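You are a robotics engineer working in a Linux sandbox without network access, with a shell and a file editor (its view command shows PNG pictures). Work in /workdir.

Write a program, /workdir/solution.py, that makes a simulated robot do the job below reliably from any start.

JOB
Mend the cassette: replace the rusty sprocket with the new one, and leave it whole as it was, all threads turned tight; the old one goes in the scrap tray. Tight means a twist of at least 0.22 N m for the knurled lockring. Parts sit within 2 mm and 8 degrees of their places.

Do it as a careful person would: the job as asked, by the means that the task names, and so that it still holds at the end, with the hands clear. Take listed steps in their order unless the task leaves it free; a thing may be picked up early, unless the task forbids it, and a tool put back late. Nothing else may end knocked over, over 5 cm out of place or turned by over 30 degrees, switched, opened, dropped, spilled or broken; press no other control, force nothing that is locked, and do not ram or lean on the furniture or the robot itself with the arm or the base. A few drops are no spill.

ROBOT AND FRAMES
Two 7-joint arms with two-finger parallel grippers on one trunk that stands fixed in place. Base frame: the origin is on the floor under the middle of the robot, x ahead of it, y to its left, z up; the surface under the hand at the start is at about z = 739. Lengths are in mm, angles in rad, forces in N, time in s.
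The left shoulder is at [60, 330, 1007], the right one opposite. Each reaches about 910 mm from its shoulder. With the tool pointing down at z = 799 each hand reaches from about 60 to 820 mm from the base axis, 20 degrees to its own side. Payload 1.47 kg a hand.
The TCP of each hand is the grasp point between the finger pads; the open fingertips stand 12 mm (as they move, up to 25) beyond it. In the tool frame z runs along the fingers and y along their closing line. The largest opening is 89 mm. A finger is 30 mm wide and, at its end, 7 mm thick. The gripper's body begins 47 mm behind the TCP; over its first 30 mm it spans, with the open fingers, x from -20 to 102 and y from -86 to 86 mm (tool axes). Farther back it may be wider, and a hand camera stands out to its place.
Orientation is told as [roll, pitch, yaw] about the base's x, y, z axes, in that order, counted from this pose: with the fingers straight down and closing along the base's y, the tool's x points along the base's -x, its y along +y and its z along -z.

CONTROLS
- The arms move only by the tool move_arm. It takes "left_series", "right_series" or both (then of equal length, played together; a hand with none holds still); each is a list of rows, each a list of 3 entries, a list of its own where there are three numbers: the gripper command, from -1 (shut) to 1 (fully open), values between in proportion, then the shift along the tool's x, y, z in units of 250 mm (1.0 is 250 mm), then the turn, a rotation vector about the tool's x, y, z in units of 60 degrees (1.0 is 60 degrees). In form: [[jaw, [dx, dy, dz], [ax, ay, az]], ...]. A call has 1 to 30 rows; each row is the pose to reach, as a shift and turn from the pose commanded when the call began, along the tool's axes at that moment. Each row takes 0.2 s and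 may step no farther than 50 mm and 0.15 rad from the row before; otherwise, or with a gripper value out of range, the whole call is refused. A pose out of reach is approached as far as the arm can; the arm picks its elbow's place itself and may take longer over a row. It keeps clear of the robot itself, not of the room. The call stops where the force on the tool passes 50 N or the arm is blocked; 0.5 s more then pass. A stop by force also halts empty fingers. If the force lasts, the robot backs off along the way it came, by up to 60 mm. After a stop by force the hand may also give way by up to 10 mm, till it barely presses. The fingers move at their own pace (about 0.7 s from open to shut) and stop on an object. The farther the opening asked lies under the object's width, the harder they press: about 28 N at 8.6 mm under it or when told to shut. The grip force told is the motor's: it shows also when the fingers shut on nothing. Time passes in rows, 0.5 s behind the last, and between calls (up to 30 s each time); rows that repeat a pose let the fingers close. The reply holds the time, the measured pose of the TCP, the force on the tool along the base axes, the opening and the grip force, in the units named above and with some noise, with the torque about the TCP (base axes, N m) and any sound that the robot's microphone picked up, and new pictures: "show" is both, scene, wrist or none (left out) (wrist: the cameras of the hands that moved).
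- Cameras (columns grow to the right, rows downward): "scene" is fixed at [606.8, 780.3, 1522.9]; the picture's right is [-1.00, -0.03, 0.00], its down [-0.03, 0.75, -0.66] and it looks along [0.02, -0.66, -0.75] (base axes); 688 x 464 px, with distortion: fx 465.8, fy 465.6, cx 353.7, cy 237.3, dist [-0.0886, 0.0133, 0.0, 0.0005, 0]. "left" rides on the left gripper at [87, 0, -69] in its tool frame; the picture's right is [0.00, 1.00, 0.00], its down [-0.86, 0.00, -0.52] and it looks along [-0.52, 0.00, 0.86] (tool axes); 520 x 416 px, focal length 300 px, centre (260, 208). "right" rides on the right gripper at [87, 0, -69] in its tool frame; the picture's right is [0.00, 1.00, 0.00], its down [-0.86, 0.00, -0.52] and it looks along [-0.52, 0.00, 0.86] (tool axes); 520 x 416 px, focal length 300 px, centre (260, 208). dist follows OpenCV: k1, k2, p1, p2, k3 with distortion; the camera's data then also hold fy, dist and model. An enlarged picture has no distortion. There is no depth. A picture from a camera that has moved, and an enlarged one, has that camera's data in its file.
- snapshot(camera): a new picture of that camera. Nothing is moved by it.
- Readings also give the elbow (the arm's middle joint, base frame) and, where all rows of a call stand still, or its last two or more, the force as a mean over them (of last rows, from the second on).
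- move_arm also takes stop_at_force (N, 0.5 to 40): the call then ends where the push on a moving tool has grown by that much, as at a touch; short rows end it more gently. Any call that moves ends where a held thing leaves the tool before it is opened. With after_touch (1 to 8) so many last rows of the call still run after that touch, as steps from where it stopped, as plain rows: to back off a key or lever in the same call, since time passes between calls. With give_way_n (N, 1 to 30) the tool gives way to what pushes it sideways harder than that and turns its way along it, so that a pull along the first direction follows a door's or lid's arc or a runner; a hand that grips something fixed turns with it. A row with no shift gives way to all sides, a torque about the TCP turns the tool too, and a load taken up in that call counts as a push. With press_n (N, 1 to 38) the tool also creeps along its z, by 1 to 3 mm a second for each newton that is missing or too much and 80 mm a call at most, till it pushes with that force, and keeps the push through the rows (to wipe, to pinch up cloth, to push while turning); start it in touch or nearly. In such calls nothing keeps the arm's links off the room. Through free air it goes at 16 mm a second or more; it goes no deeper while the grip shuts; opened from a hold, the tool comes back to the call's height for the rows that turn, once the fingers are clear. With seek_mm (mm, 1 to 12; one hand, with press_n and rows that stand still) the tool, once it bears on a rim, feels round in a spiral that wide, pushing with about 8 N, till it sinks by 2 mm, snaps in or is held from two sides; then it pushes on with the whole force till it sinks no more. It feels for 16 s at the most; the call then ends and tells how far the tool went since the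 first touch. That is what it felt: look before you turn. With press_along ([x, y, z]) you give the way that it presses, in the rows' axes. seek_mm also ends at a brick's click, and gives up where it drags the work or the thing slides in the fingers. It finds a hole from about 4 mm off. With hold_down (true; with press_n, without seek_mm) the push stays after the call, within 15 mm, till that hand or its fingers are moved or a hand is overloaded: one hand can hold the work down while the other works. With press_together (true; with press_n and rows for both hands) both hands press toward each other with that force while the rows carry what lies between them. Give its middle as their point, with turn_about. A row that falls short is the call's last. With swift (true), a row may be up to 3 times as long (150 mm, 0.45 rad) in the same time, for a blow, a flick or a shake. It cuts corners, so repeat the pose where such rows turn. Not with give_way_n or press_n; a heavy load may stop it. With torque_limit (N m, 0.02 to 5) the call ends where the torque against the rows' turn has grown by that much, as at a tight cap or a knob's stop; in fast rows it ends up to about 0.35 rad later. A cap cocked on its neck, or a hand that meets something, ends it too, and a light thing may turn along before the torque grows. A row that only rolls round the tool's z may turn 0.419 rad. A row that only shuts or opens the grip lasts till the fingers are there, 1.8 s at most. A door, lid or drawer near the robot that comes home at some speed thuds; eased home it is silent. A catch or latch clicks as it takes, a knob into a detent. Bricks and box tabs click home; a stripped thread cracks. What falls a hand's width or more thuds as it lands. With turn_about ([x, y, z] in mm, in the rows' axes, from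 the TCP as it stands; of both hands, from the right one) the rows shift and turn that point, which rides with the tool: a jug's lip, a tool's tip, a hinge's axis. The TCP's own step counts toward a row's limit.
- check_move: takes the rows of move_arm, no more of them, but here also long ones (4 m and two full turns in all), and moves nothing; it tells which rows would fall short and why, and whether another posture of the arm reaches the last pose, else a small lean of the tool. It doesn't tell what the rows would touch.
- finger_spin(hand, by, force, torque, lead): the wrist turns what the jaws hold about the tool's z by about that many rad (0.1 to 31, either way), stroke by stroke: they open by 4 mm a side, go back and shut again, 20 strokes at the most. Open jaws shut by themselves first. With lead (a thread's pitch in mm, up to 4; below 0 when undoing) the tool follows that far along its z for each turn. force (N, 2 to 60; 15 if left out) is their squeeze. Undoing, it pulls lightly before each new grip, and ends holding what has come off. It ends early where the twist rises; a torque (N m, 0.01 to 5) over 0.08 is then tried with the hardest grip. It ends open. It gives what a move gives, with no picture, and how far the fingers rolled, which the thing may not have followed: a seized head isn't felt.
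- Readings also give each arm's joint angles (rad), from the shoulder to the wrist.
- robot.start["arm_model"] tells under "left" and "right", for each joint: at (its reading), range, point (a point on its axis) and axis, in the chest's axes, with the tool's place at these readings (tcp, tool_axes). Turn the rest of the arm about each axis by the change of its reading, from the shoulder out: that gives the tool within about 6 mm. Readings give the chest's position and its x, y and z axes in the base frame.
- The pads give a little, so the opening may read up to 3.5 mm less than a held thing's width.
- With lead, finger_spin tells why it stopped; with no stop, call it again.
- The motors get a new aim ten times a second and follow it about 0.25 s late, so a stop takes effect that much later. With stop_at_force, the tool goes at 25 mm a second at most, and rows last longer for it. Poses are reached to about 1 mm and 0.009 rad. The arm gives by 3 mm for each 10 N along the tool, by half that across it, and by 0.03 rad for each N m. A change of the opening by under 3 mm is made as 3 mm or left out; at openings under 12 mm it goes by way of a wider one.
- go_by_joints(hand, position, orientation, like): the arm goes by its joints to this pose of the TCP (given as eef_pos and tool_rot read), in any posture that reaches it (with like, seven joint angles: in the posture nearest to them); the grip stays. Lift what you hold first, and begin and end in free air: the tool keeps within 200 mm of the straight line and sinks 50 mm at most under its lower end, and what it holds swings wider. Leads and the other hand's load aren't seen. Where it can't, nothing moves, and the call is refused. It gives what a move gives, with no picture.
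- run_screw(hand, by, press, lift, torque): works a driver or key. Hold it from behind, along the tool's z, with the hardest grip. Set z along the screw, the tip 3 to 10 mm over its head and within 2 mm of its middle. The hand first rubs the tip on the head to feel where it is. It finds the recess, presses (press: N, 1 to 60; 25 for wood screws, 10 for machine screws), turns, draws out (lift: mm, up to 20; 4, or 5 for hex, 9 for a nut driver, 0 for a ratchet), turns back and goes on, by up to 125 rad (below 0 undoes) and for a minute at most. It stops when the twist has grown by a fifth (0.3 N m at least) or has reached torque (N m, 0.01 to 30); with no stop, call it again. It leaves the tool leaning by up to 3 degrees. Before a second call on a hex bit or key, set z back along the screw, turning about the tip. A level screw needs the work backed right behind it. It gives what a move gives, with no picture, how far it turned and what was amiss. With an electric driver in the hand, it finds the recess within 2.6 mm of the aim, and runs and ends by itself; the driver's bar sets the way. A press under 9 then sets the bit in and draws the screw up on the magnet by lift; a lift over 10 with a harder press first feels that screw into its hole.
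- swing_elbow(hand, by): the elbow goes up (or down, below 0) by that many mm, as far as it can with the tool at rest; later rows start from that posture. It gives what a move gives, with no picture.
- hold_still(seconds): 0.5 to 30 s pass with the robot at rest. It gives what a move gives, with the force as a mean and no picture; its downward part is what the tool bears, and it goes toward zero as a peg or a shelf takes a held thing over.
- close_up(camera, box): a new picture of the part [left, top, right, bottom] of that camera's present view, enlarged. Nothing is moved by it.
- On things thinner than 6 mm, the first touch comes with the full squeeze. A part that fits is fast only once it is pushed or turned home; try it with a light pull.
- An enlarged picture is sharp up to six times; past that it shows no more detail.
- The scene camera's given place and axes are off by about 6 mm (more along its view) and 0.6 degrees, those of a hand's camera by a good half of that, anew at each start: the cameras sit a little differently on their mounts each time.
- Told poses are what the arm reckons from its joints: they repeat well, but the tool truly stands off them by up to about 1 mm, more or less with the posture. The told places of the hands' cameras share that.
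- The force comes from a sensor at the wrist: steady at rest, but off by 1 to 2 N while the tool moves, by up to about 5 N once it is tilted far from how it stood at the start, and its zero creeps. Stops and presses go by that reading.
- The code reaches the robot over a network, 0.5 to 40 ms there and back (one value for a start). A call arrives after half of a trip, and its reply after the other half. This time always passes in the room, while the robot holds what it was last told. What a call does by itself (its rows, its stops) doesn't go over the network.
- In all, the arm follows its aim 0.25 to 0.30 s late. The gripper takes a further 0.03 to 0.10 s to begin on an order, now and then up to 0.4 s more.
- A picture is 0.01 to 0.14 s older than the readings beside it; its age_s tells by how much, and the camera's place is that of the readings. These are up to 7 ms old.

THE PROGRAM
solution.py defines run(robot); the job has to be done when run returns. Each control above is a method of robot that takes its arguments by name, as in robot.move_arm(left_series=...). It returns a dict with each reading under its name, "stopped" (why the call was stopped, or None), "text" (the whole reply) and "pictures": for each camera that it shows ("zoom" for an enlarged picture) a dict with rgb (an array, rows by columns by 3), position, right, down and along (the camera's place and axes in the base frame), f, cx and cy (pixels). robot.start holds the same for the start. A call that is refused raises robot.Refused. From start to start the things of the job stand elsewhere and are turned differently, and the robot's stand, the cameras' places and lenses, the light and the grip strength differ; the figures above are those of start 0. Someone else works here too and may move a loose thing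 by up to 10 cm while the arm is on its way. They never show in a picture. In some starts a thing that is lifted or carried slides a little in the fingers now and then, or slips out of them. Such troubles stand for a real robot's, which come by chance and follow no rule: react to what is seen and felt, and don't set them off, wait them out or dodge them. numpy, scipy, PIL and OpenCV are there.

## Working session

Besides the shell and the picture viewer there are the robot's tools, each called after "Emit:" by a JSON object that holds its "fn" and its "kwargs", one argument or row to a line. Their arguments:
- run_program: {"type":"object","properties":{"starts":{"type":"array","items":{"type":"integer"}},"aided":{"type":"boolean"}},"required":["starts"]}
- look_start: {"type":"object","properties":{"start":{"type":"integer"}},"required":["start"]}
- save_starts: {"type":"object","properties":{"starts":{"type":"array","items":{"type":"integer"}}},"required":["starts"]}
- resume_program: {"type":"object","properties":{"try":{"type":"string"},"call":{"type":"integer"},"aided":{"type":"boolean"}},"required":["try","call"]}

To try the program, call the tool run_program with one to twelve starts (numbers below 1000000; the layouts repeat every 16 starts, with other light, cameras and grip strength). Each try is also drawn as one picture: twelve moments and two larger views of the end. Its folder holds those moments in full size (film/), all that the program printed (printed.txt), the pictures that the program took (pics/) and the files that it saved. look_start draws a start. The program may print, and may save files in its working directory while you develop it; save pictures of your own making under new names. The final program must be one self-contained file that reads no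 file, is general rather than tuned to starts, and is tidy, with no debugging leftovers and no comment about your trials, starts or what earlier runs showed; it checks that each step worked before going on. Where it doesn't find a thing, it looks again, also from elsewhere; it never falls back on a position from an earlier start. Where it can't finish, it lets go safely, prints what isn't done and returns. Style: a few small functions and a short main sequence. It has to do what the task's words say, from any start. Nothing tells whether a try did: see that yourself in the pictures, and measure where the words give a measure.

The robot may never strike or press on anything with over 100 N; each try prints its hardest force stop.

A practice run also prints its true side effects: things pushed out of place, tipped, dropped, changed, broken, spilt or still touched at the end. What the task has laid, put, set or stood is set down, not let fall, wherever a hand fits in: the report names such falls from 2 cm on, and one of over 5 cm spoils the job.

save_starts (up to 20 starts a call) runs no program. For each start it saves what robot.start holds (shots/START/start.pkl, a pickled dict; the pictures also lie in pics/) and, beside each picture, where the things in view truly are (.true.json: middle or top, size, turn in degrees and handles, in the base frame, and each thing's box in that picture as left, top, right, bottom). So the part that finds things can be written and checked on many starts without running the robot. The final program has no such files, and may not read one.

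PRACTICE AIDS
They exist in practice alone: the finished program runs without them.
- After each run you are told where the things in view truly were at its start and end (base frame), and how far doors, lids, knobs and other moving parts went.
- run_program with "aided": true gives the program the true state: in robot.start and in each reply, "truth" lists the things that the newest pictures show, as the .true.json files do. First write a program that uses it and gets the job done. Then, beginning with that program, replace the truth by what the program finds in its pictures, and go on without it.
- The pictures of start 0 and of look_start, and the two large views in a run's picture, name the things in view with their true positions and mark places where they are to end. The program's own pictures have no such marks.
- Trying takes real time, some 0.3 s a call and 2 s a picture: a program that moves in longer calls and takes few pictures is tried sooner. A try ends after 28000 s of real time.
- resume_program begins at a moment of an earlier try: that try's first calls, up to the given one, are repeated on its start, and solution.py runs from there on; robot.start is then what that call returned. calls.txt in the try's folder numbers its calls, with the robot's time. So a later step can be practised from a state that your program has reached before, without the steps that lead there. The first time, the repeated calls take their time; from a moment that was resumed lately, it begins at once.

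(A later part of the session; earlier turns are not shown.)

Emit:
{"fn": "run_program", "kwargs": {
  "starts": [100,101,102,103,104,105,106,107,108,109,110,111]
}}

```text
start 100: the program ran to its end; ended at 596 s after 411 calls; force stops 0; side effects: none; picture: runs/026_start100/film.png
truly, at the start (base frame, mm): riveted sprocket cluster middle [635.0, 166.0, 798.0], turned -81.0 degrees; sixteen tooth sprocket middle [635.0, 166.0, 806.0], turned -81.0 degrees; new sprocket middle [537.0, 495.0, 749.0], turned -31.0 degrees; thirteen tooth sprocket middle [635.0, 166.0, 815.0], turned -81.0 degrees; twelve tooth sprocket middle [635.0, 166.0, 820.0], turned -81.0 degrees; knurled lockring middle [635.0, 166.0, 823.0], turned 91.0 degrees; rusty sprocket middle [635.0, 166.0, 810.0], turned -81.0 degrees; scrap top [628.0, -45.0, 736.0], turned -60.0 degrees; scrap tray middle [628.0, -45.0, 748.0], turned -60.0 degrees; cassette stand middle [635.0, 166.0, 778.0], turned -81.0 degrees; sprocket board middle [600.0, 409.0, 741.0], turned -81.0 degrees
truly, at the end (base frame, mm): riveted sprocket cluster middle [635.0, 166.0, 798.0], turned -81.0 degrees; sixteen tooth sprocket middle [635.0, 166.0, 806.0], turned -81.0 degrees; new sprocket middle [634.0, 166.0, 810.0], turned -81.0 degrees; thirteen tooth sprocket middle [635.0, 166.0, 815.0], turned -81.0 degrees; twelve tooth sprocket middle [635.0, 166.0, 820.0], turned -82.0 degrees; knurled lockring middle [635.0, 166.0, 822.0], turned -109.0 degrees; rusty sprocket middle [626.0, -46.0, 737.0], turned -33.0 degrees; scrap top [628.0, -45.0, 736.0], turned -60.0 degrees; cassette stand middle [635.0, 166.0, 778.0], turned -81.0 degrees; sprocket board middle [598.0, 408.0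, 741.0], turned -81.0 degrees; cassette leaflet middle [864.0, 253.0, 865.0], turned -87.0 degrees; scrap tray middle [628.0, -45.0, 748.0], turned -60.0 degrees
Mishap with the lockring: the lockring is stuck.
The cassette is mended and tight.

start 101: the program ran to its end; ended at 732 s after 486 calls; force stops 0; side effects: none; picture: runs/026_start101/film.png
truly, at the start (base frame, mm): riveted sprocket cluster middle [681.0, 86.0, 811.0], turned -82.0 degrees; sixteen tooth sprocket middle [681.0, 86.0, 820.0], turned -82.0 degrees; new sprocket middle [594.0, 415.0, 761.0], turned -32.0 degrees; thirteen tooth sprocket middle [681.0, 86.0, 829.0], turned -82.0 degrees; twelve tooth sprocket middle [681.0, 86.0, 834.0], turned -82.0 degrees; knurled lockring middle [681.0, 86.0, 838.0], turned -114.0 degrees; rusty sprocket middle [681.0, 86.0, 824.0], turned -82.0 degrees; scrap top [749.0, -67.0, 746.0], turned -79.0 degrees; cassette stand middle [681.0, 86.0, 790.0], turned -82.0 degrees; sprocket board middle [652.0, 329.0, 753.0], turned -82.0 degrees
truly, at the end (base frame, mm): riveted sprocket cluster middle [681.0, 86.0, 811.0], turned -82.0 degrees; sixteen tooth sprocket middle [681.0, 86.0, 820.0], turned -82.0 degrees; new sprocket middle [681.0, 86.0, 825.0], turned -82.0 degrees; thirteen tooth sprocket middle [681.0, 86.0, 829.0], turned -82.0 degrees; twelve tooth sprocket middle [681.0, 86.0, 834.0], turned -83.0 degrees; knurled lockring middle [681.0, 86.0, 837.0], turned -120.0 degrees; rusty sprocket middle [745.0, -68.0, 747.0], turned -32.0 degrees; scrap top [749.0, -67.0, 746.0], turned -79.0 degrees; cassette stand middle [681.0, 86.0, 790.0], turned -82.0 degrees; sprocket board middle [652.0, 329.0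, 753.0], turned -82.0 degrees; scrap tray middle [749.0, -67.0, 757.0], turned -79.0 degrees; cassette leaflet middle [956.0, 160.0, 875.0], turned -78.0 degrees
Mishap with the 12 tooth sprocket: the 12 tooth sprocket does not go onto the hub.
The cassette is mended and tight.

start 102: the program ran to its end; ended at 613 s after 427 calls; force stops 0; side effects: none; picture: runs/026_start102/film.png
truly, at the start (base frame, mm): riveted sprocket cluster middle [646.0, 105.0, 802.0], turned -83.0 degrees; sixteen tooth sprocket middle [646.0, 105.0, 810.0], turned -83.0 degrees; new sprocket middle [563.0, 425.0, 756.0], turned -33.0 degrees; thirteen tooth sprocket middle [646.0, 105.0, 820.0], turned -83.0 degrees; twelve tooth sprocket middle [646.0, 105.0, 824.0], turned -83.0 degrees; knurled lockring middle [646.0, 105.0, 827.0], turned -83.0 degrees; rusty sprocket middle [646.0, 105.0, 815.0], turned -83.0 degrees; scrap top [654.0, -80.0, 741.0], turned -109.0 degrees; scrap tray middle [654.0, -80.0, 752.0], turned -109.0 degrees; cassette stand middle [646.0, 105.0, 782.0], turned -83.0 degrees; sprocket board middle [620.0, 349.0, 747.0], turned -83.0 degrees
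truly, at the end (base frame, mm): riveted sprocket cluster middle [646.0, 105.0, 802.0], turned -83.0 degrees; sixteen tooth sprocket middle [646.0, 105.0, 810.0], turned -83.0 degrees; new sprocket middle [646.0, 105.0, 815.0], turned -83.0 degrees; thirteen tooth sprocket middle [646.0, 105.0, 820.0], turned -82.0 degrees; twelve tooth sprocket middle [646.0, 105.0, 824.0], turned -84.0 degrees; knurled lockring middle [646.0, 105.0, 827.0], turned 47.0 degrees; rusty sprocket middle [654.0, -79.0, 742.0], turned -35.0 degrees; scrap top [654.0, -79.0, 741.0], turned -109.0 degrees; cassette stand middle [646.0, 105.0, 782.0], turned -83.0 degrees; sprocket board middle [620.0, 349.0, 747.0], turned -83.0 degrees; scrap tray middle [654.0, -79.0, 752.0], turned -109.0 degrees; cassette leaflet middle [879.0, 153.0, 870.0], turned -86.0 degrees
Mishap with the lockring: the lockring is stuck.
The cassette is mended and tight.

start 103: the program ran to its end; ended at 574 s after 395 calls; force stops 0; side effects: none; picture: runs/026_start103/film.png
truly, at the start (base frame, mm): riveted sprocket cluster middle [713.0, 83.0, 815.0], turned -96.0 degrees; sixteen tooth sprocket middle [713.0, 83.0, 823.0], turned -96.0 degrees; new sprocket middle [710.0, 422.0, 763.0], turned -46.0 degrees; thirteen tooth sprocket middle [713.0, 83.0, 833.0], turned -96.0 degrees; twelve tooth sprocket middle [713.0, 83.0, 838.0], turned -96.0 degrees; knurled lockring middle [713.0, 83.0, 841.0], turned -176.0 degrees; rusty sprocket middle [713.0, 83.0, 828.0], turned -96.0 degrees; scrap top [670.0, -91.0, 749.0], turned -115.0 degrees; red towel middle [781.0, 629.0, 761.0], its own corners [[812.0, 567.0, 746.0], [874.0, 636.0, 746.0], [695.0, 667.0, 746.0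], [697.0, 505.0, 746.0]], 35% lying open
truly, at the end (base frame, mm): riveted sprocket cluster middle [713.0, 83.0, 815.0], turned -96.0 degrees; sixteen tooth sprocket middle [713.0, 83.0, 823.0], turned -97.0 degrees; new sprocket middle [713.0, 83.0, 828.0], turned -97.0 degrees; thirteen tooth sprocket middle [713.0, 83.0, 833.0], turned -96.0 degrees; twelve tooth sprocket middle [713.0, 83.0, 838.0], turned -98.0 degrees; knurled lockring middle [713.0, 83.0, 841.0], turned -63.0 degrees; rusty sprocket middle [672.0, -91.0, 750.0], turned -34.0 degrees; cassette stand middle [713.0, 83.0, 793.0], turned -96.0 degrees; scrap tray middle [670.0, -91.0, 759.0], turned -115.0 degrees; sprocket board middle [746.0, 326.0, 755.0], turned -97.0 degrees; cassette leaflet middle [929.0, 101.0, 878.0], turned -97.0 degrees
The cassette is mended and tight.

start 104: the simulator could not run this start; take another

start 105: the program ran to its end; ended at 1539 s after 989 calls; force stops 1, the hardest at 50 N; side effects: none; picture: runs/026_start105/film.png
truly, at the start (base frame, mm): riveted sprocket cluster middle [590.0, 284.0, 803.0], turned -81.0 degrees; sixteen tooth sprocket middle [590.0, 284.0, 812.0], turned -81.0 degrees; new sprocket middle [497.0, 610.0, 752.0], turned -31.0 degrees; thirteen tooth sprocket middle [590.0, 284.0, 822.0], turned -81.0 degrees; twelve tooth sprocket middle [590.0, 284.0, 826.0], turned -81.0 degrees; knurled lockring middle [590.0, 284.0, 830.0], turned -122.0 degrees; rusty sprocket middle [590.0, 284.0, 817.0], turned -81.0 degrees; scrap top [614.0, 36.0, 739.0], turned -52.0 degrees; scrap tray middle [614.0, 36.0, 750.0], turned -52.0 degrees; sprocket board middle [557.0, 527.0, 745.0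], turned -81.0 degrees; cassette stand middle [590.0, 284.0, 782.0], turned -81.0 degrees; club jersey middle [778.0, -182.0, 770.0], its own corners (two of the hem, then the upper outer ends) [[698.0, -190.0, 737.0], [770.0, -160.0, 736.0], [810.0, -277.0, 736.0], [707.0, -119.0, 738.0]], the middle of its top edge [877.0, -220.0, 737.0], 17% lying open
truly, at the end (base frame, mm): riveted sprocket cluster middle [589.0, 285.0, 803.0], turned -81.0 degrees; sixteen tooth sprocket middle [589.0, 285.0, 812.0], turned -81.0 degrees; new sprocket middle [589.0, 285.0, 816.0], turned -80.0 degrees; thirteen tooth sprocket middle [589.0, 285.0, 821.0], turned -80.0 degrees; spacer ring middle [589.0, 285.0, 824.0], turned -89.0 degrees; twelve tooth sprocket middle [438.0, 227.0, 736.0], turned 134.0 degrees; knurled lockring middle [589.0, 285.0, 833.0], turned -160.0 degrees; rusty sprocket middle [613.0, 36.0, 740.0], turned -28.0 degrees; scrap top [613.0, 36.0, 739.0], turned -52.0 degrees; cassette stand middle [589.0, 285.0, 782.0], turned -81.0 degrees; sprocket board middle [557.0, 527.0, 745.0], turned -81.0 degrees; cassette leaflet middle [831.0, 368.0, 868.0], turned -89.0 degrees; scrap tray middle [613.0, 36.0, 750.0], turned -52.0 degrees
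Mishap with the 12 tooth sprocket: the part slipped out of the fingers.
Mishap with the 12 tooth sprocket: the lockring is nowhere to be seen.
Mishap with the 12 tooth sprocket: the lockring is nowhere to be seen.
Mishap with the 12 tooth sprocket: the lockring is nowhere to be seen.
Mishap with the 12 tooth sprocket: the lockring is nowhere to be seen.
Mishap with the 12 tooth sprocket: the lockring is nowhere to be seen.
Mishap with the 12 tooth sprocket: the lockring is nowhere to be seen.
Mishap with the 12 tooth sprocket: the lockring is nowhere to be seen.
Mishap with the 12 tooth sprocket: the part slipped out of the fingers.
Mishap with the 12 tooth sprocket: the part slipped out of the fingers.
Mishap with the 12 tooth sprocket: the part slipped out of the fingers.
Mishap with the 12 tooth sprocket: the lockring is nowhere to be seen.
Mishap with the 12 tooth sprocket: the lockring is nowhere to be seen.
Mishap with the 12 tooth sprocket: the hand struck something.
Mishap with the 12 tooth sprocket: the lockring is nowhere to be seen.
Mishap with the 12 tooth sprocket: the lockring is nowhere to be seen.
Stopped: the 12 tooth sprocket does not get to its place.
Not done; out of place: 12 tooth sprocket, lockring.

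start 106: the program ran to its end; ended at 562 s after 393 calls; force stops 0; side effects: none; picture: runs/026_start106/film.png
truly, at the start (base frame, mm): riveted sprocket cluster middle [629.0, 133.0, 812.0], turned -85.0 degrees; sixteen tooth sprocket middle [629.0, 133.0, 820.0], turned -85.0 degrees; new sprocket middle [558.0, 462.0, 762.0], turned -35.0 degrees; thirteen tooth sprocket middle [629.0, 133.0, 830.0], turned -85.0 degrees; twelve tooth sprocket middle [629.0, 133.0, 835.0], turned -85.0 degrees; knurled lockring middle [629.0, 133.0, 838.0], turned -142.0 degrees; rusty sprocket middle [629.0, 133.0, 825.0], turned -85.0 degrees; scrap top [644.0, -59.0, 748.0], turned -62.0 degrees; scrap tray middle [644.0, -59.0, 758.0], turned -62.0 degrees; cassette stand middle [629.0, 133.0, 791.0], turned -85.0 degrees; sprocket board middle [611.0, 378.0, 754.0], turned -85.0 degrees
truly, at the end (base frame, mm): riveted sprocket cluster middle [629.0, 133.0, 812.0], turned -85.0 degrees; sixteen tooth sprocket middle [629.0, 133.0, 820.0], turned -85.0 degrees; new sprocket middle [629.0, 133.0, 825.0], turned -85.0 degrees; thirteen tooth sprocket middle [629.0, 133.0, 830.0], turned -85.0 degrees; twelve tooth sprocket middle [629.0, 133.0, 835.0], turned -86.0 degrees; knurled lockring middle [629.0, 133.0, 837.0], turned 68.0 degrees; rusty sprocket middle [643.0, -59.0, 748.0], turned -33.0 degrees; scrap top [644.0, -59.0, 748.0], turned -62.0 degrees; cassette stand middle [629.0, 133.0, 791.0], turned -85.0 degrees; sprocket board middle [611.0, 378.0, 754.0], turned -85.0 degrees; scrap tray middle [644.0, -59.0, 758.0], turned -62.0 degrees; cassette leaflet middle [897.0, 112.0, 876.0], turned -90.0 degrees
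The cassette is mended and tight.

start 107: the program ran to its end; ended at 594 s after 409 calls; force stops 0; side effects: none; picture: runs/026_start107/film.png
truly, at the start (base frame, mm): riveted sprocket cluster middle [721.0, 91.0, 796.0], turned -94.0 degrees; sixteen tooth sprocket middle [721.0, 91.0, 804.0], turned -94.0 degrees; new sprocket middle [705.0, 427.0, 749.0], turned -44.0 degrees; thirteen tooth sprocket middle [721.0, 91.0, 813.0], turned -94.0 degrees; twelve tooth sprocket middle [721.0, 91.0, 818.0], turned -94.0 degrees; knurled lockring middle [721.0, 91.0, 821.0], turned 19.0 degrees; rusty sprocket middle [721.0, 91.0, 809.0], turned -94.0 degrees; scrap top [700.0, -80.0, 735.0], turned -96.0 degrees; scrap tray middle [700.0, -80.0, 745.0], turned -96.0 degrees; cassette stand middle [721.0, 91.0, 776.0], turned -94.0 degrees; sprocket board middle [742.0, 335.0, 741.0], turned -94.0 degrees
truly, at the end (base frame, mm): riveted sprocket cluster middle [721.0, 91.0, 796.0], turned -94.0 degrees; sixteen tooth sprocket middle [721.0, 91.0, 804.0], turned -94.0 degrees; new sprocket middle [721.0, 91.0, 809.0], turned -94.0 degrees; thirteen tooth sprocket middle [721.0, 91.0, 813.0], turned -94.0 degrees; twelve tooth sprocket middle [721.0, 91.0, 818.0], turned -95.0 degrees; knurled lockring middle [721.0, 91.0, 821.0], turned -62.0 degrees; rusty sprocket middle [699.0, -82.0, 736.0], turned -33.0 degrees; scrap top [701.0, -80.0, 735.0], turned -96.0 degrees; cassette stand middle [721.0, 91.0, 776.0], turned -94.0 degrees; sprocket board middle [743.0, 335.0, 741.0], turned -94.0 degrees; scrap tray middle [701.0, -80.0, 745.0], turned -96.0 degrees; cassette leaflet middle [962.0, 47.0, 864.0], turned -87.0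 degrees
The cassette is mended and tight.

start 108: the program ran to its end; ended at 614 s after 426 calls; force stops 0; side effects: none; picture: runs/026_start108/film.png
truly, at the start (base frame, mm): riveted sprocket cluster middle [689.0, 109.0, 796.0], turned -84.0 degrees; sixteen tooth sprocket middle [689.0, 109.0, 804.0], turned -84.0 degrees; new sprocket middle [610.0, 440.0, 750.0], turned -34.0 degrees; thirteen tooth sprocket middle [689.0, 109.0, 813.0], turned -84.0 degrees; twelve tooth sprocket middle [689.0, 109.0, 818.0], turned -84.0 degrees; knurled lockring middle [689.0, 109.0, 820.0], turned -84.0 degrees; rusty sprocket middle [689.0, 109.0, 808.0], turned -84.0 degrees; scrap top [678.0, -76.0, 736.0], turned -76.0 degrees; scrap tray middle [678.0, -76.0, 747.0], turned -76.0 degrees; sprocket board middle [667.0, 353.0, 742.0], turned -84.0 degrees
truly, at the end (base frame, mm): riveted sprocket cluster middle [689.0, 109.0, 796.0], turned -84.0 degrees; sixteen tooth sprocket middle [689.0, 109.0, 804.0], turned -84.0 degrees; new sprocket middle [688.0, 109.0, 808.0], turned -84.0 degrees; thirteen tooth sprocket middle [689.0, 109.0, 813.0], turned -84.0 degrees; twelve tooth sprocket middle [689.0, 109.0, 818.0], turned -85.0 degrees; knurled lockring middle [689.0, 109.0, 820.0], turned -108.0 degrees; rusty sprocket middle [679.0, -76.0, 737.0], turned -33.0 degrees; scrap top [678.0, -76.0, 736.0], turned -76.0 degrees; cassette stand middle [689.0, 109.0, 776.0], turned -84.0 degrees; sprocket board middle [667.0, 352.0, 742.0], turned -84.0 degrees; scrap tray middle [678.0, -76.0, 747.0], turned -76.0 degrees; cassette leaflet middle [938.0, 108.0, 864.0], turned -90.0 degrees
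The cassette is mended and tight.

start 109: the program ran to its end; ended at 667 s after 457 calls; force stops 0; side effects: none; picture: runs/026_start109/film.png
truly, at the start (base frame, mm): riveted sprocket cluster middle [664.0, 94.0, 816.0], turned -81.0 degrees; sixteen tooth sprocket middle [664.0, 94.0, 824.0], turned -81.0 degrees; new sprocket middle [566.0, 422.0, 768.0], turned -31.0 degrees; thirteen tooth sprocket middle [664.0, 94.0, 834.0], turned -81.0 degrees; twelve tooth sprocket middle [664.0, 94.0, 839.0], turned -81.0 degrees; knurled lockring middle [664.0, 94.0, 842.0], turned -120.0 degrees; rusty sprocket middle [664.0, 94.0, 829.0], turned -81.0 degrees; scrap top [717.0, -98.0, 753.0], turned -91.0 degrees; sprocket board middle [628.0, 336.0, 760.0], turned -81.0 degrees; cassette stand middle [664.0, 94.0, 796.0], turned -81.0 degrees; scrap tray middle [717.0, -98.0, 765.0], turned -91.0 degrees
truly, at the end (base frame, mm): riveted sprocket cluster middle [664.0, 94.0, 816.0], turned -81.0 degrees; sixteen tooth sprocket middle [664.0, 94.0, 824.0], turned -81.0 degrees; new sprocket middle [664.0, 94.0, 829.0], turned -81.0 degrees; thirteen tooth sprocket middle [664.0, 94.0, 834.0], turned -81.0 degrees; twelve tooth sprocket middle [664.0, 94.0, 838.0], turned -82.0 degrees; knurled lockring middle [664.0, 94.0, 841.0], turned 33.0 degrees; rusty sprocket middle [718.0, -98.0, 754.0], turned -33.0 degrees; scrap top [717.0, -99.0, 753.0], turned -91.0 degrees; cassette stand middle [664.0, 94.0, 796.0], turned -81.0 degrees; sprocket board middle [614.0, 333.0, 760.0], turned -75.0 degrees; scrap tray middle [717.0, -99.0, 765.0], turned -91.0 degrees; cassette leaflet middle [919.0, 147.0, 882.0], turned -78.0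 degrees
Mishap with the lockring: the part slipped out of the fingers.
Mishap with the new sprocket: the part slipped out of the fingers.
The cassette is mended and tight.

start 110: the program ran to its end; ended at 2280 s after 1236 calls; force stops 0; side effects: none; picture: runs/026_start110/film.png
truly, at the start (base frame, mm): riveted sprocket cluster middle [586.0, 100.0, 808.0], turned -87.0 degrees; sixteen tooth sprocket middle [586.0, 100.0, 816.0], turned -87.0 degrees; new sprocket middle [530.0, 431.0, 760.0], turned -37.0 degrees; thirteen tooth sprocket middle [586.0, 100.0, 825.0], turned -87.0 degrees; twelve tooth sprocket middle [586.0, 100.0, 829.0], turned -87.0 degrees; knurled lockring middle [586.0, 100.0, 832.0], turned -87.0 degrees; rusty sprocket middle [586.0, 100.0, 820.0], turned -87.0 degrees; scrap top [558.0, -123.0, 747.0], turned -98.0 degrees; scrap tray middle [558.0, -123.0, 759.0], turned -98.0 degrees; cassette stand middle [586.0, 100.0, 788.0], turned -87.0 degrees; sprocket board middle [578.0, 344.0, 752.0], turned -87.0 degrees; club jersey middle [725.0, -384.0, 778.0], its own corners (two of the hem, then the upper outer ends) [[645.0, -383.0, 745.0], [720.0, -361.0, 744.0], [747.0, -481.0, 744.0], [661.0, -314.0, 746.0]], the middle of its top edge [820.0, -431.0, 744.0], 17% lying open
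truly, at the end (base frame, mm): riveted sprocket cluster middle [586.0, 100.0, 808.0], turned -87.0 degrees; sixteen tooth sprocket middle [586.0, 100.0, 816.0], turned -87.0 degrees; new sprocket middle [586.0, 100.0, 820.0], turned -87.0 degrees; spacer ring middle [496.0, 135.0, 744.0], turned -82.0 degrees; thirteen tooth sprocket middle [440.0, -21.0, 747.0], turned -90.0 degrees; spacer ring middle [440.0, -20.0, 744.0], turned -89.0 degrees; twelve tooth sprocket middle [427.0, 70.0, 753.0], turned -91.0 degrees; knurled lockring middle [427.0, 70.0, 748.0], turned -140.0 degrees; rusty sprocket middle [558.0, -122.0, 748.0], turned -42.0 degrees; scrap top [558.0, -123.0, 747.0], turned -98.0 degrees; cassette stand middle [586.0, 100.0, 788.0], turned -87.0 degrees; sprocket board middle [578.0, 344.0, 752.0], turned -87.0 degrees; scrap tray middle [558.0, -123.0, 759.0], turned -98.0 degrees; cassette leaflet middle [864.0, 132.0, 876.0], turned -91.0 degrees
Mishap with the lower spacer: the fingers do not get round the lower spacer.
Mishap with the lower spacer: the fingers do not get round the lower spacer.
Mishap with the lower spacer: the fingers do not get round the lower spacer.
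Mishap with the lower spacer: the lower spacer is nowhere to be seen.
Mishap with the lower spacer: the lower spacer is nowhere to be seen.
Mishap with the lower spacer: the lower spacer is nowhere to be seen.
Mishap with the lower spacer: the lower spacer is nowhere to be seen.
Mishap with the lower spacer: the lower spacer is nowhere to be seen.
Mishap with the lower spacer: the lower spacer is not squarely in the fingers.
Mishap with the lower spacer: the lower spacer is nowhere to be seen.
Mishap with the lower spacer: the lower spacer is nowhere to be seen.
Mishap with the lower spacer: the lower spacer is nowhere to be seen.
Mishap with the lower spacer: the lower spacer is nowhere to be seen.
Mishap with the lower spacer: the lower spacer is nowhere to be seen.
Mishap with the lower spacer: the lower spacer is nowhere to be seen.
Mishap with the lower spacer: the lower spacer is nowhere to be seen.
Stopped: the lower spacer does not get to its place.
Not done; out of place: lower spacer, 13 tooth sprocket, upper spacer, 12 tooth sprocket, lockring.

start 111: the program ran to its end; ended at 562 s after 393 calls; force stops 0; side effects: none; picture: runs/026_start111/film.png
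truly, at the start (base frame, mm): riveted sprocket cluster middle [645.0, 159.0, 814.0], turned -77.0 degrees; sixteen tooth sprocket middle [645.0, 159.0, 822.0], turned -77.0 degrees; new sprocket middle [527.0, 473.0, 766.0], turned -27.0 degrees; thirteen tooth sprocket middle [645.0, 159.0, 832.0], turned -77.0 degrees; spacer ring middle [645.0, 159.0, 834.0], turned -77.0 degrees; twelve tooth sprocket middle [645.0, 159.0, 837.0], turned -77.0 degrees; knurled lockring middle [645.0, 159.0, 840.0], turned 95.0 degrees; rusty sprocket middle [645.0, 159.0, 827.0], turned -77.0 degrees; scrap top [720.0, -75.0, 752.0], turned -62.0 degrees; sprocket board middle [593.0, 399.0, 758.0], turned -77.0 degrees; scrap tray middle [720.0, -75.0, 764.0], turned -62.0 degrees; cassette stand middle [645.0, 159.0, 794.0], turned -77.0 degrees
truly, at the end (base frame, mm): riveted sprocket cluster middle [645.0, 159.0, 814.0], turned -77.0 degrees; sixteen tooth sprocket middle [645.0, 159.0, 822.0], turned -76.0 degrees; new sprocket middle [645.0, 159.0, 827.0], turned -76.0 degrees; thirteen tooth sprocket middle [645.0, 159.0, 832.0], turned -77.0 degrees; twelve tooth sprocket middle [645.0, 159.0, 837.0], turned -78.0 degrees; knurled lockring middle [645.0, 159.0, 839.0], turned 120.0 degrees; rusty sprocket middle [721.0, -75.0, 753.0], turned -9.0 degrees; scrap top [720.0, -75.0, 752.0], turned -62.0 degrees; cassette stand middle [645.0, 159.0, 794.0], turned -77.0 degrees; sprocket board middle [594.0, 399.0, 758.0], turned -77.0 degrees; cassette leaflet middle [905.0, 180.0, 881.0], turned -65.0 degrees; scrap tray middle [720.0, -75.0, 764.0], turned -62.0 degrees
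The cassette is mended and tight.
```

```bash
cd /workdir; ./lg 026_start110 | awk '/STATE 5 /,/STATE 13 /' | head -120
```

```text
STATE 5 lower spacer hub -> parked t=269.6
spot -30.0 90.0 60.36
stand 0.58 0.55 [585.14  99.   742.7 ] -87.27
depth [ 0.39 -0.16 -0.75]
grasped lower spacer 40.77 [-0.41  0.24 23.99] [-0.3  0.5  2.7]
held lower spacer 0.87 [-0.8  -0.02 23.89] [-0.4  -0.27 -0.1 ] [-0.07 -0.25 -0.  ]
released lower spacer [442.03 170.38 743.21] 0.5
STATE 6 rusty sprocket hub -> tray t=295.7
stand 0.56 0.53 [585.    99.37 742.7 ] -87.6
depth [-0.12  0.3   0.04]
grasped rusty sprocket 59.38 [ 0.    0.6  19.78] [0.1 0.3 2.5]
tray [1.02 1.01 1.   1.   0.99 0.95 0.95 0.98 0.97] 0.0
released rusty sprocket [ 556.87 -122.5   748.73] 6.02
STATE 7 new sprocket peg -> hub t=322.9
sight new sprocket 0.71 [528.95 430.65 758.78] [0.07 0.12 0.22] -37.15 0.33
   mark [0.01 1.48] 0
   contrast 0.37
depth [-0.35 -0.46 -0.31]
grasped new sprocket 59.06 [ 0.1  -0.47 16.72] [0.2 0.3 0.2]
levered -0.3 [-4.05 -2.   15.52]
stand 0.5 0.46 [585.02  99.38 742.7 ] -87.56
held new sprocket 0.68 [ 0.25  0.23 16.79] [0.15 0.7  0.07] [-0.4  -0.12  0.03]
gap new sprocket 0.6 [0.35 0.16 2.28] -0.04 [0.2 0.2 0.8]
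released new sprocket [585.37  99.55 821.31] 78.6
   felt 820.71 [0.2 1.  4.3]
proud new sprocket 0.1
STATE 8 lower spacer parked -> hub t=367.3
sight lower spacer 0.07 [462.89 175.15 747.33] [20.86  4.77  4.12] -90.92 1.76
scan 0.92 [493.12 156.92 744.57] 0.0
   contrast 0.27
scan 0.57 [425.    67.6  744.57] 0.0
   contrast 1.11
scan 0.54 [536.06 251.08 757.66] 0.0
   contrast 0.15
scan 0.54 [622.84  79.64 757.66] 0.0
   contrast 1.7
sight lower spacer 0.19 [627.    54.11 758.43] [  4.17 -25.54   0.77] 0.37 16.17
scan 0.48 [531.42 340.84 757.66] 0.0
   contrast 0.07
scan 0.36 [599.54 291.32 757.66] 0.0
scan 0.77 [491.06 156.16 744.57] 0.0
   contrast 0.19
scan 0.59 [436.79 -15.97 757.66] 0.0
   contrast 1.18
scan 0.58 [426.35  69.24 744.57] 0.0
   contrast 1.36
scan 0.33 [238.61 226.18 744.57] 0.0
scan 0.8 [491.   158.2  744.57] 0.0
   contrast 0.3
sight lower spacer 0.93 [492.84 156.68 743.04] [ 1.84 -1.53 -1.53] 0.0 0.99
   contrast 0.4
depth [-0.44 -0.18  7.62]
MISHAP lower spacer the fingers do not get round the lower spacer
STATE 9 lower spacer parked -> hub t=397.3
sight lower spacer 0.94 [492.82 157.07 742.84] [-0.02  0.39 -0.21] -0.01 0.81
   contrast 0.41
depth [ 0.28 -0.77  7.63]
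MISHAP lower spacer the fingers do not get round the lower spacer
STATE 10 lower spacer parked -> hub t=406.6
sight lower spacer 0.94 [492.81 156.99 743.14] [-0.01 -0.08  0.3 ] -0.02 0.83
   contrast 0.41
depth [ 1.39 -0.19  7.22]
MISHAP lower spacer the fingers do not get round the lower spacer
STATE 11 lower spacer astray -> hub t=421.6
spot -132.0 22.0 62.33
sight lower spacer 0.91 [493.54 156.84 741.94] [ 0.73 -0.16 -1.21] 0.02 2.95
   contrast 0.22
scan 0.85 [492.51 156.85 744.57] 0.0
   contrast 0.3
sight lower spacer 0.92 [492.77 157.   743.31] [ 0.25  0.15 -1.26] -0.02 2.06
   contrast 0.22
scan 0.75 [609.1   83.71 757.66] 0.0
   contrast 1.89
sight lower spacer 0.2 [608.29  99.62 764.99] [-0.81 15.92  7.34] 0.0 1.26
scan 0.76 [491.57 155.84 744.57] 0.0
   contrast 0.21
scan 0.57 [436.18 -16.33 757.66] 0.0
   contrast 1.22
scan 0.57 [425.67  68.61 744.57] 0.0
   contrast 1.35
scan 0.54 [579.82  98.58 830.56] 0.0
   contrast 0.2
sight lower spacer 0.36 [585.2  100.57 823.44] [ 5.38  1.99 -7.12] -87.25 24.0
scan 0.35 [239.99 224.26 744.57] 0.0
scan 0.82 [491.16 158.8  744.57] 0.0
   contrast 0.37
sight lower spacer 0.93 [493.1  156.98 743.25] [ 1.94 -1.82 -1.32] -0.02 2.16
   contrast 0.22
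scan 0.5 [543.23 250.11 744.57] 0.0
   contrast 0.07
scan 0.49 [531.6  340.44 757.66] 0.0
   contrast 0.08
scan 0.48 [530.88 431.99 744.57] 0.0
   contrast 0.5
sight lower spacer 0.66 [528.92 433.69 749.24] [-1.96  1.7   4.66] 0.01 1.47
   contrast 0.02
scan 0.7 [493.64 157.91 744.33] 25.78
   contrast 0.38
sight lower spacer 0.67 [496.32 151.85 731.68] [  2.68  -6.07 -12.66] -177.96 23.95
   contrast 0.19
scan 0.64 [440.84 -19.51 744.57] 0.0
   contrast 1.15
scan 0.55 [428.76  74.71 744.57] 0.0
   contrast 0.68
scan 0.41 [ 559.98 -124.94  744.57] 0.0
scan 0.97 [493.73 157.05 744.57] 0.0
   contrast 0.59
sight lower spacer 0.92 [493.12 156.93 743.24] [-0.61 -0.12 -1.33] -0.02 2.31
   contrast 0.22
scan 0.8 [569.09  99.3  757.66] 0.0
   contrast 1.63
sight lower spacer 0.23 [546.73 100.82 751.01] [-22.36   1.52  -6.65] -0.44 10.33
scan 0.96 [493.76 157.9  744.57] 0.0
   contrast 0.69
sight lower spacer 0.91 [493.1  156.89 743.41] [-0.66 -1.01 -1.16] -0.02 2.2
   contrast 0.23
scan 0.52 [528.   433.17 744.57] 0.0
   contrast 0.37
sight lower spacer 0.71 [528.9  433.9  748.37] [0.9  0.73 3.8 ] -0.02 2.98
   contrast 0.02
```

```bash
cd /workdir && ./lg 026_start105 | grep -n 'STATE\|MISHAP' | head -50; ./lg 026_start105 | awk '/STATE 11 /,/STATE 13 /' | head -70
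```

```text
26:STATE 1 lockring hub -> parked t=116.6
34:STATE 2 12 tooth sprocket hub -> parked t=205.9
43:STATE 3 upper spacer hub -> parked t=231.3
50:STATE 4 13 tooth sprocket hub -> parked t=255.5
58:STATE 5 lower spacer hub -> parked t=282.0
65:STATE 6 rusty sprocket hub -> tray t=307.1
71:STATE 7 new sprocket peg -> hub t=331.9
85:STATE 8 lower spacer parked -> hub t=376.3
94:STATE 9 13 tooth sprocket parked -> hub t=397.0
107:STATE 10 upper spacer parked -> hub t=430.8
116:STATE 11 12 tooth sprocket parked -> hub t=451.6
128:MISHAP 12 tooth sprocket the part slipped out of the fingers
129:STATE 12 12 tooth sprocket astray -> hub t=489.3
152:MISHAP 12 tooth sprocket the lockring is nowhere to be seen
153:STATE 13 12 tooth sprocket astray -> hub t=558.5
178:MISHAP 12 tooth sprocket the lockring is nowhere to be seen
179:STATE 14 12 tooth sprocket astray -> hub t=646.7
201:MISHAP 12 tooth sprocket the lockring is nowhere to be seen
202:STATE 15 12 tooth sprocket astray -> hub t=747.4
227:MISHAP 12 tooth sprocket the lockring is nowhere to be seen
228:STATE 16 12 tooth sprocket astray -> hub t=846.3
250:MISHAP 12 tooth sprocket the lockring is nowhere to be seen
251:STATE 17 12 tooth sprocket astray -> hub t=944.8
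273:MISHAP 12 tooth sprocket the lockring is nowhere to be seen
274:STATE 18 12 tooth sprocket astray -> hub t=1042.2
296:MISHAP 12 tooth sprocket the lockring is nowhere to be seen
297:STATE 19 12 tooth sprocket astray -> hub t=1125.2
299:MISHAP 12 tooth sprocket the part slipped out of the fingers
300:STATE 20 12 tooth sprocket astray -> hub t=1138.2
301:MISHAP 12 tooth sprocket the part slipped out of the fingers
302:STATE 21 12 tooth sprocket astray -> hub t=1138.8
303:MISHAP 12 tooth sprocket the part slipped out of the fingers
304:STATE 22 12 tooth sprocket astray -> hub t=1139.6
330:MISHAP 12 tooth sprocket the lockring is nowhere to be seen
331:STATE 23 12 tooth sprocket astray -> hub t=1230.8
356:MISHAP 12 tooth sprocket the lockring is nowhere to be seen
357:STATE 24 12 tooth sprocket astray -> hub t=1320.6
359:MISHAP 12 tooth sprocket the hand struck something
360:STATE 25 12 tooth sprocket astray -> hub t=1333.4
383:MISHAP 12 tooth sprocket the lockring is nowhere to be seen
384:STATE 26 12 tooth sprocket astray -> hub t=1422.3
406:MISHAP 12 tooth sprocket the lockring is nowhere to be seen
STATE 11 12 tooth sprocket parked -> hub t=451.6
sight 12 tooth sprocket 0.72 [443.6  211.79 744.33] [-0.24 -0.1  -0.24] -89.73 0.11
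   mark [0.01 1.11] 0
   contrast 0.21
depth [ 0.59 -0.6  -0.26]
grasped 12 tooth sprocket 51.52 [-0.4  -0.68 20.26] [-0.2 -1.2  0.6]
stand 0.48 0.45 [589.53 284.24 735.28] -81.1
held 12 tooth sprocket 0.71 [-0.18  0.2  20.04] [ 0.22  0.88 -0.23] [-0.04 -0.16  0.03]
gap 12 tooth sprocket 0.6 [-0.13 -0.06  7.78] -0.12 [ 4.1 -0.6 -7.4]
gap 12 tooth sprocket 1.0 [-0.06 -0.08  7.68] -0.12 [ 0.1 -0.6 -4.3]
gap 12 tooth sprocket 1.4 [-0.06 -0.08  7.68] -0.23 [ 0.7 -0.3 -4.1]
gap 12 tooth sprocket 1.8 [-0.06 -0.08  7.68] -0.12 [ 0.5 -1.1 -3.7]
MISHAP 12 tooth sprocket the part slipped out of the fingers
STATE 12 12 tooth sprocket astray -> hub t=489.3
sight 12 tooth sprocket 0.67 [585.7  285.42 837.2 ] [-3.83  1.18  9.84] -82.83 0.14
   mark [0.   1.09] 0
   contrast 0.33
plan -0.01 97.17 0.0 0.0
depth [-0.16  0.12 -5.3 ]
grasped 12 tooth sprocket 51.12 [ 0.25  0.2  17.2 ] [-0.1 -1.   0.9]
sight lockring 0.12 [442.01 241.3  739.69] [-2.19 29.39  3.94] 0.78 18.45
scan 0.46 [629.87 310.45 751.1 ] 0.0
   contrast 0.01
sight lockring 0.21 [628.45 319.2  745.74] [-1.41  8.74 -5.36] 0.25 17.45
scan 0.27 [383.22 309.68 751.1 ] 0.0
scan 0.31 [306.68 406.6  737.26] 0.0
scan 0.33 [305.8  206.09 737.26] 0.0
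scan 0.4 [510.08 522.81 737.26] 0.0
scan 0.31 [460.06   0.61 737.26] 0.0
scan 0.49 [573.55 282.81 751.1 ] 0.0
   contrast 0.71
sight lockring 0.21 [549.14 266.77 750.78] [-24.41 -16.04  -0.31] -0.94 14.58
scan 0.36 [584.63 401.27 737.26] 0.0
scan 0.39 [608.98  34.08 737.26] 0.0
scan 0.41 [510.88 523.08 737.26] 0.0
scan 0.33 [609.98 -23.3  737.26] 0.0
MISHAP 12 tooth sprocket the lockring is nowhere to be seen
STATE 13 12 tooth sprocket astray -> hub t=558.5
```

```bash
cd /workdir && awk '/STATE 11 /,/STATE 12 /' runs/026_start105/log.txt | cut -c1-220; awk '/STATE 2 /,/STATE 3 /' runs/026_start105/log.txt | cut -c1-200; cat pm.py
```

```text
STATE 11 12 tooth sprocket parked -> hub t=451.6
      t=452.8 [589.8 285.1 878.7] yaw=89.9 w=88.9 [-0.1 -0.9  0.4] Tz=0.0 [ 0.5  0.3 -1.6]  
      t=454.1 [443.4 211.4 879.6] yaw=90.0 w=88.9 [ 0.1 -1.   0.4] Tz=0.0 [ 0.7 -0.1 -1.2]  
      t=455.5 [443.9 211.5 812.6] yaw=90.0 w=88.9 [-0.1 -0.8  0.7] Tz=0.0 [ 0.7  0.1 -1.3]  
   picture 49
sight 12 tooth sprocket 0.72 [443.6  211.79 744.33] [-0.24 -0.1  -0.24] -89.73 0.11
   mark [0.01 1.11] 0
   contrast 0.21
      t=457.0 [443.7 211.6 773.1] yaw=90.5 w=56.6 [-0.2 -0.9  0.7] Tz=0.0 [ 0.7  0.2 -1.4]  
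      t=458.5 [443.8 211.4 765.3] yaw=90.5 w=56.6 [-0.2 -0.9  0.4] Tz=0.0 [ 0.7  0.2 -1.4] {'stop_at_force': 3} 
      t=459.7 [443.8 211.3 765.5] yaw=90.5 w=56.6 [-0.3 -1.   0.3] Tz=0.0 [ 0.7  0.2 -1.4]  
      t=460.6 [443.4 211.  764.3] yaw=90.0 w=56.6 [ 0.  -1.   0.7] Tz=-0.01 [ 0.7  0.2 -1.4]  
      t=461.6 [443.  211.2 764.5] yaw=90.5 w=56.6 [-0.2 -1.2  0.5] Tz=-0.01 [ 0.7  0.2 -1.4]  
depth [ 0.59 -0.6  -0.26]
      t=463.0 [443.  211.3 764.6] yaw=90.5 w=50.9 [-0.2 -1.2  0.6] Tz=-0.01 [ 0.7  0.2 -1.4]  
grasped 12 tooth sprocket 51.52 [-0.4  -0.68 20.26] [-0.2 -1.2  0.6]
      t=464.1 [443.2 212.7 878.7] yaw=90.5 w=50.9 [-0.4 -1.4 -0.2] Tz=0.0 [ 0.7 -0.1 -1.2]  
      t=465.7 [589.  284.2 894.6] yaw=99.3 w=50.9 [-0.3 -0.9  0. ] Tz=0.01 [ 0.6  0.3 -1.5]  
      t=466.8 [589.  284.3 894.6] yaw=99.3 w=50.9 [-0.2 -1.  -0.1] Tz=0.0 [ 0.6  0.3 -1.5]  
   picture 50
stand 0.48 0.45 [589.53 284.24 735.28] -81.1
   picture 51
held 12 tooth sprocket 0.71 [-0.18  0.2  20.04] [ 0.22  0.88 -0.23] [-0.04 -0.16  0.03]
      t=468.7 [590.9 282.9 857.2] yaw=99.2 w=50.5 [-1.3 -1.4  7.5] Tz=-0.01 [ 0.6  0.4 -1.5]  
      t=469.6 [589.8 284.2 853.5] yaw=99.1 w=50.5 [-2.2 -1.6  8.1] Tz=-0.04 [ 0.6  0.4 -1.5]  
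      t=470.9 [589.7 284.1 853.5] yaw=99.0 w=50.5 [ 1.9 -2.2  0.7] Tz=-0.02 [ 0.6  0.4 -1.5] {'stop_at_force': 4} stopped in row 4 : F
gap 12 tooth sprocket 0.6 [-0.13 -0.06  7.78] -0.12 [ 4.1 -0.6 -7.4]
      t=475.2 [589.9 284.  853.4] yaw=99.0 w=50.5 [-2.1 -2.2  3.8] Tz=0.04 [ 0.6  0.4 -1.5] {'press_n': 5} 
gap 12 tooth sprocket 1.0 [-0.06 -0.08  7.68] -0.12 [ 0.1 -0.6 -4.3]
      t=479.5 [589.9 284.  853.4] yaw=98.9 w=50.5 [-1.5 -1.9  4. ] Tz=-0.03 [ 0.5  0.4 -1.5] {'press_n': 5} 
gap 12 tooth sprocket 1.4 [-0.06 -0.08  7.68] -0.23 [ 0.7 -0.3 -4.1]
      t=483.9 [589.9 284.  853.4] yaw=99.0 w=50.5 [-1.7 -2.7  4.4] Tz=-0.03 [ 0.5  0.4 -1.5] {'press_n': 5} 
gap 12 tooth sprocket 1.8 [-0.06 -0.08  7.68] -0.12 [ 0.5 -1.1 -3.7]
      t=488.2 [589.9 283.8 853.4] yaw=99.0 w=50.9 [-1.7 -1.3  3.9] Tz=-0.03 [ 0.5  0.4 -1.5] {'press_n': 5} 
      t=489.3 [588.5 285.3 895.5] yaw=99.5 w=0.0 [-0.3 -1.3  0.4] Tz=0.0 [ 0.5  0.3 -1.4]  stopped in row 3 : the held thing left the tool
MISHAP 12 tooth sprocket the part slipped out of the fingers
STATE 12 12 tooth sprocket astray -> hub t=489.3
STATE 2 12 tooth sprocket hub -> parked t=205.9
      t=207.2 [444.5 212.8 879.4] yaw=90.5 w=88.5 [ 0.4 -0.4  0.3] Tz=-0.01 [ 0.6 -0.1 -1.2]  
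      t=208.7 [589.7 285.2 894.2] yaw=90.0 w=88.5 [ 0.1 -0.3  0.4] Tz=0.0 [ 0.4  0.3 -1.6]  
      t=209.8 [589.1 284.8 894.6] yaw=90.1 w=88.5 [ 0.1 -0.1  0.6] Tz=0.0 [ 0.4  0.3 -1.6]  
   picture 23
stand 0.58 0.55 [589.39 284.4  735.28] -80.95
      t=211.5 [589.9 285.1 853.4] yaw=99.0 w=56.2 [ 0.1 -0.3  0.4] Tz=-0.01 [ 0.4  0.4 -1.5]  
      t=212.5 [589.  284.2 854.4] yaw=99.0 w=56.2 [ 0.  -0.3  0.2] Tz=-0.01 [ 0.4  0.4 -1.4]  
      t=214.0 [588.9 284.1 846.3] yaw=99.0 w=56.2 [ 0.1 -0.5  0.3] Tz=-0.01 [ 0.4  0.4 -1.4] {'stop_at_force': 3} 
      t=215.1 [589.5 285.3 845.8] yaw=99.0 w=56.2 [ 0.1 -0.7  0.6] Tz=0.0 [ 0.4  0.4 -1.5]  
      t=216.1 [588.6 284.5 846. ] yaw=99.0 w=56.2 [ 0.2 -0.6  0.3] Tz=0.0 [ 0.4  0.4 -1.5]  
      t=217.0 [589.3 283.9 846. ] yaw=99.0 w=56.2 [ 0.3 -0.4  0.4] Tz=0.0 [ 0.4  0.4 -1.5]  
depth [ 0.48 -0.17 -0.11]
      t=218.5 [589.5 283.9 846. ] yaw=99.0 w=50.9 [ 0.2 -0.4  0.5] Tz=0.0 [ 0.4  0.4 -1.5]  
grasped 12 tooth sprocket 51.52 [-0.51 -0.01 20.32] [ 0.2 -0.4  0.5]
      t=220.4 [589.4 284.3 865.7] yaw=99.0 w=50.9 [ 0.1 -0.3  0. ] Tz=0.0 [ 0.4  0.3 -1.4] {'stop_at_force': 10} 
      t=221.1 [589.3 284.  878.4] yaw=99.0 w=50.9 [ 0.2 -0.6  0. ] Tz=-0.01 [ 0.4  0.3 -1.4]  
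      t=222.6 [443.7 241.7 878.8] yaw=89.3 w=50.9 [ 0.5 -0.5  0.6] Tz=-0.01 [ 0.5 -0.1 -1.3]  
      t=223.9 [443.7 242.1 804. ] yaw=89.3 w=50.9 [ 0.3 -0.4  0.2] Tz=0.0 [ 0.5  0.1 -1.4]  
   picture 24
   overturned 0.33 0.67
sight lockring 0.67 [444.2  211.92 735.75] [ 0.01  0.36 -0.01] -0.73 1.12
   contrast 0.9
      t=226.5 [443.8 212.  814. ] yaw=90.1 w=50.9 [ 0.2 -0.4  0.5] Tz=0.0 [ 0.6  0.  -1.3]  
   picture 25
held 12 tooth sprocket 0.74 [-0.93  0.07 20.63] [-0.41  0.08  0.31] [-0.06 -0.19 -0.01]
      t=228.0 [443.6 211.3 771.8] yaw=90.1 w=50.9 [ 0.3 -0.5  0.3] Tz=0.0 [ 0.6  0.2 -1.4]  
      t=230.4 [444.  211.  765.2] yaw=90.1 w=50.9 [ 0.1 -0.6  0.7] Tz=0.0 [ 0.6  0.2 -1.4] {'stop_at_force': 3} stopped in row 10 : F
released 12 tooth sprocket [443.84 211.88 744.57] 9.28
      t=231.3 [444.  211.  765.2] yaw=90.1 w=60.0 [ 0.2 -0.5  0.4] Tz=0.0 [ 0.6  0.2 -1.4]  
STATE 3 upper spacer hub -> parked t=231.3
import sys, pickle, cv2, numpy as np
out,nc,sc,R=sys.argv[1],int(sys.argv[2]),float(sys.argv[3]),sys.argv[4]
ims=[]
for n in sys.argv[5:]:
    i=cv2.resize(pickle.load(open(f'{R}/{n}.pkl','rb'))['pic']['rgb'][...,::-1].copy(),None,fx=sc,fy=sc,interpolation=cv2.INTER_AREA); cv2.putText(i,n,(3,14),0,.45,(0,255,255),1); ims.append(i)
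H=max(i.shape[0] for i in ims); W=max(i.shape[1] for i in ims); M=np.zeros(((len(ims)+nc-1)//nc*H,nc*W,3),np.uint8)
for k,i in enumerate(ims): M[k//nc*H:k//nc*H+i.shape[0],k%nc*W:k%nc*W+i.shape[1]]=i
cv2.imwrite(out,M)
```

```bash
cd /workdir && python3 pm.py tmp/a.png 3 0.9 runs/026_start105 v049 v050 v051 v052 v053 v054
```

```text
(no output)
```

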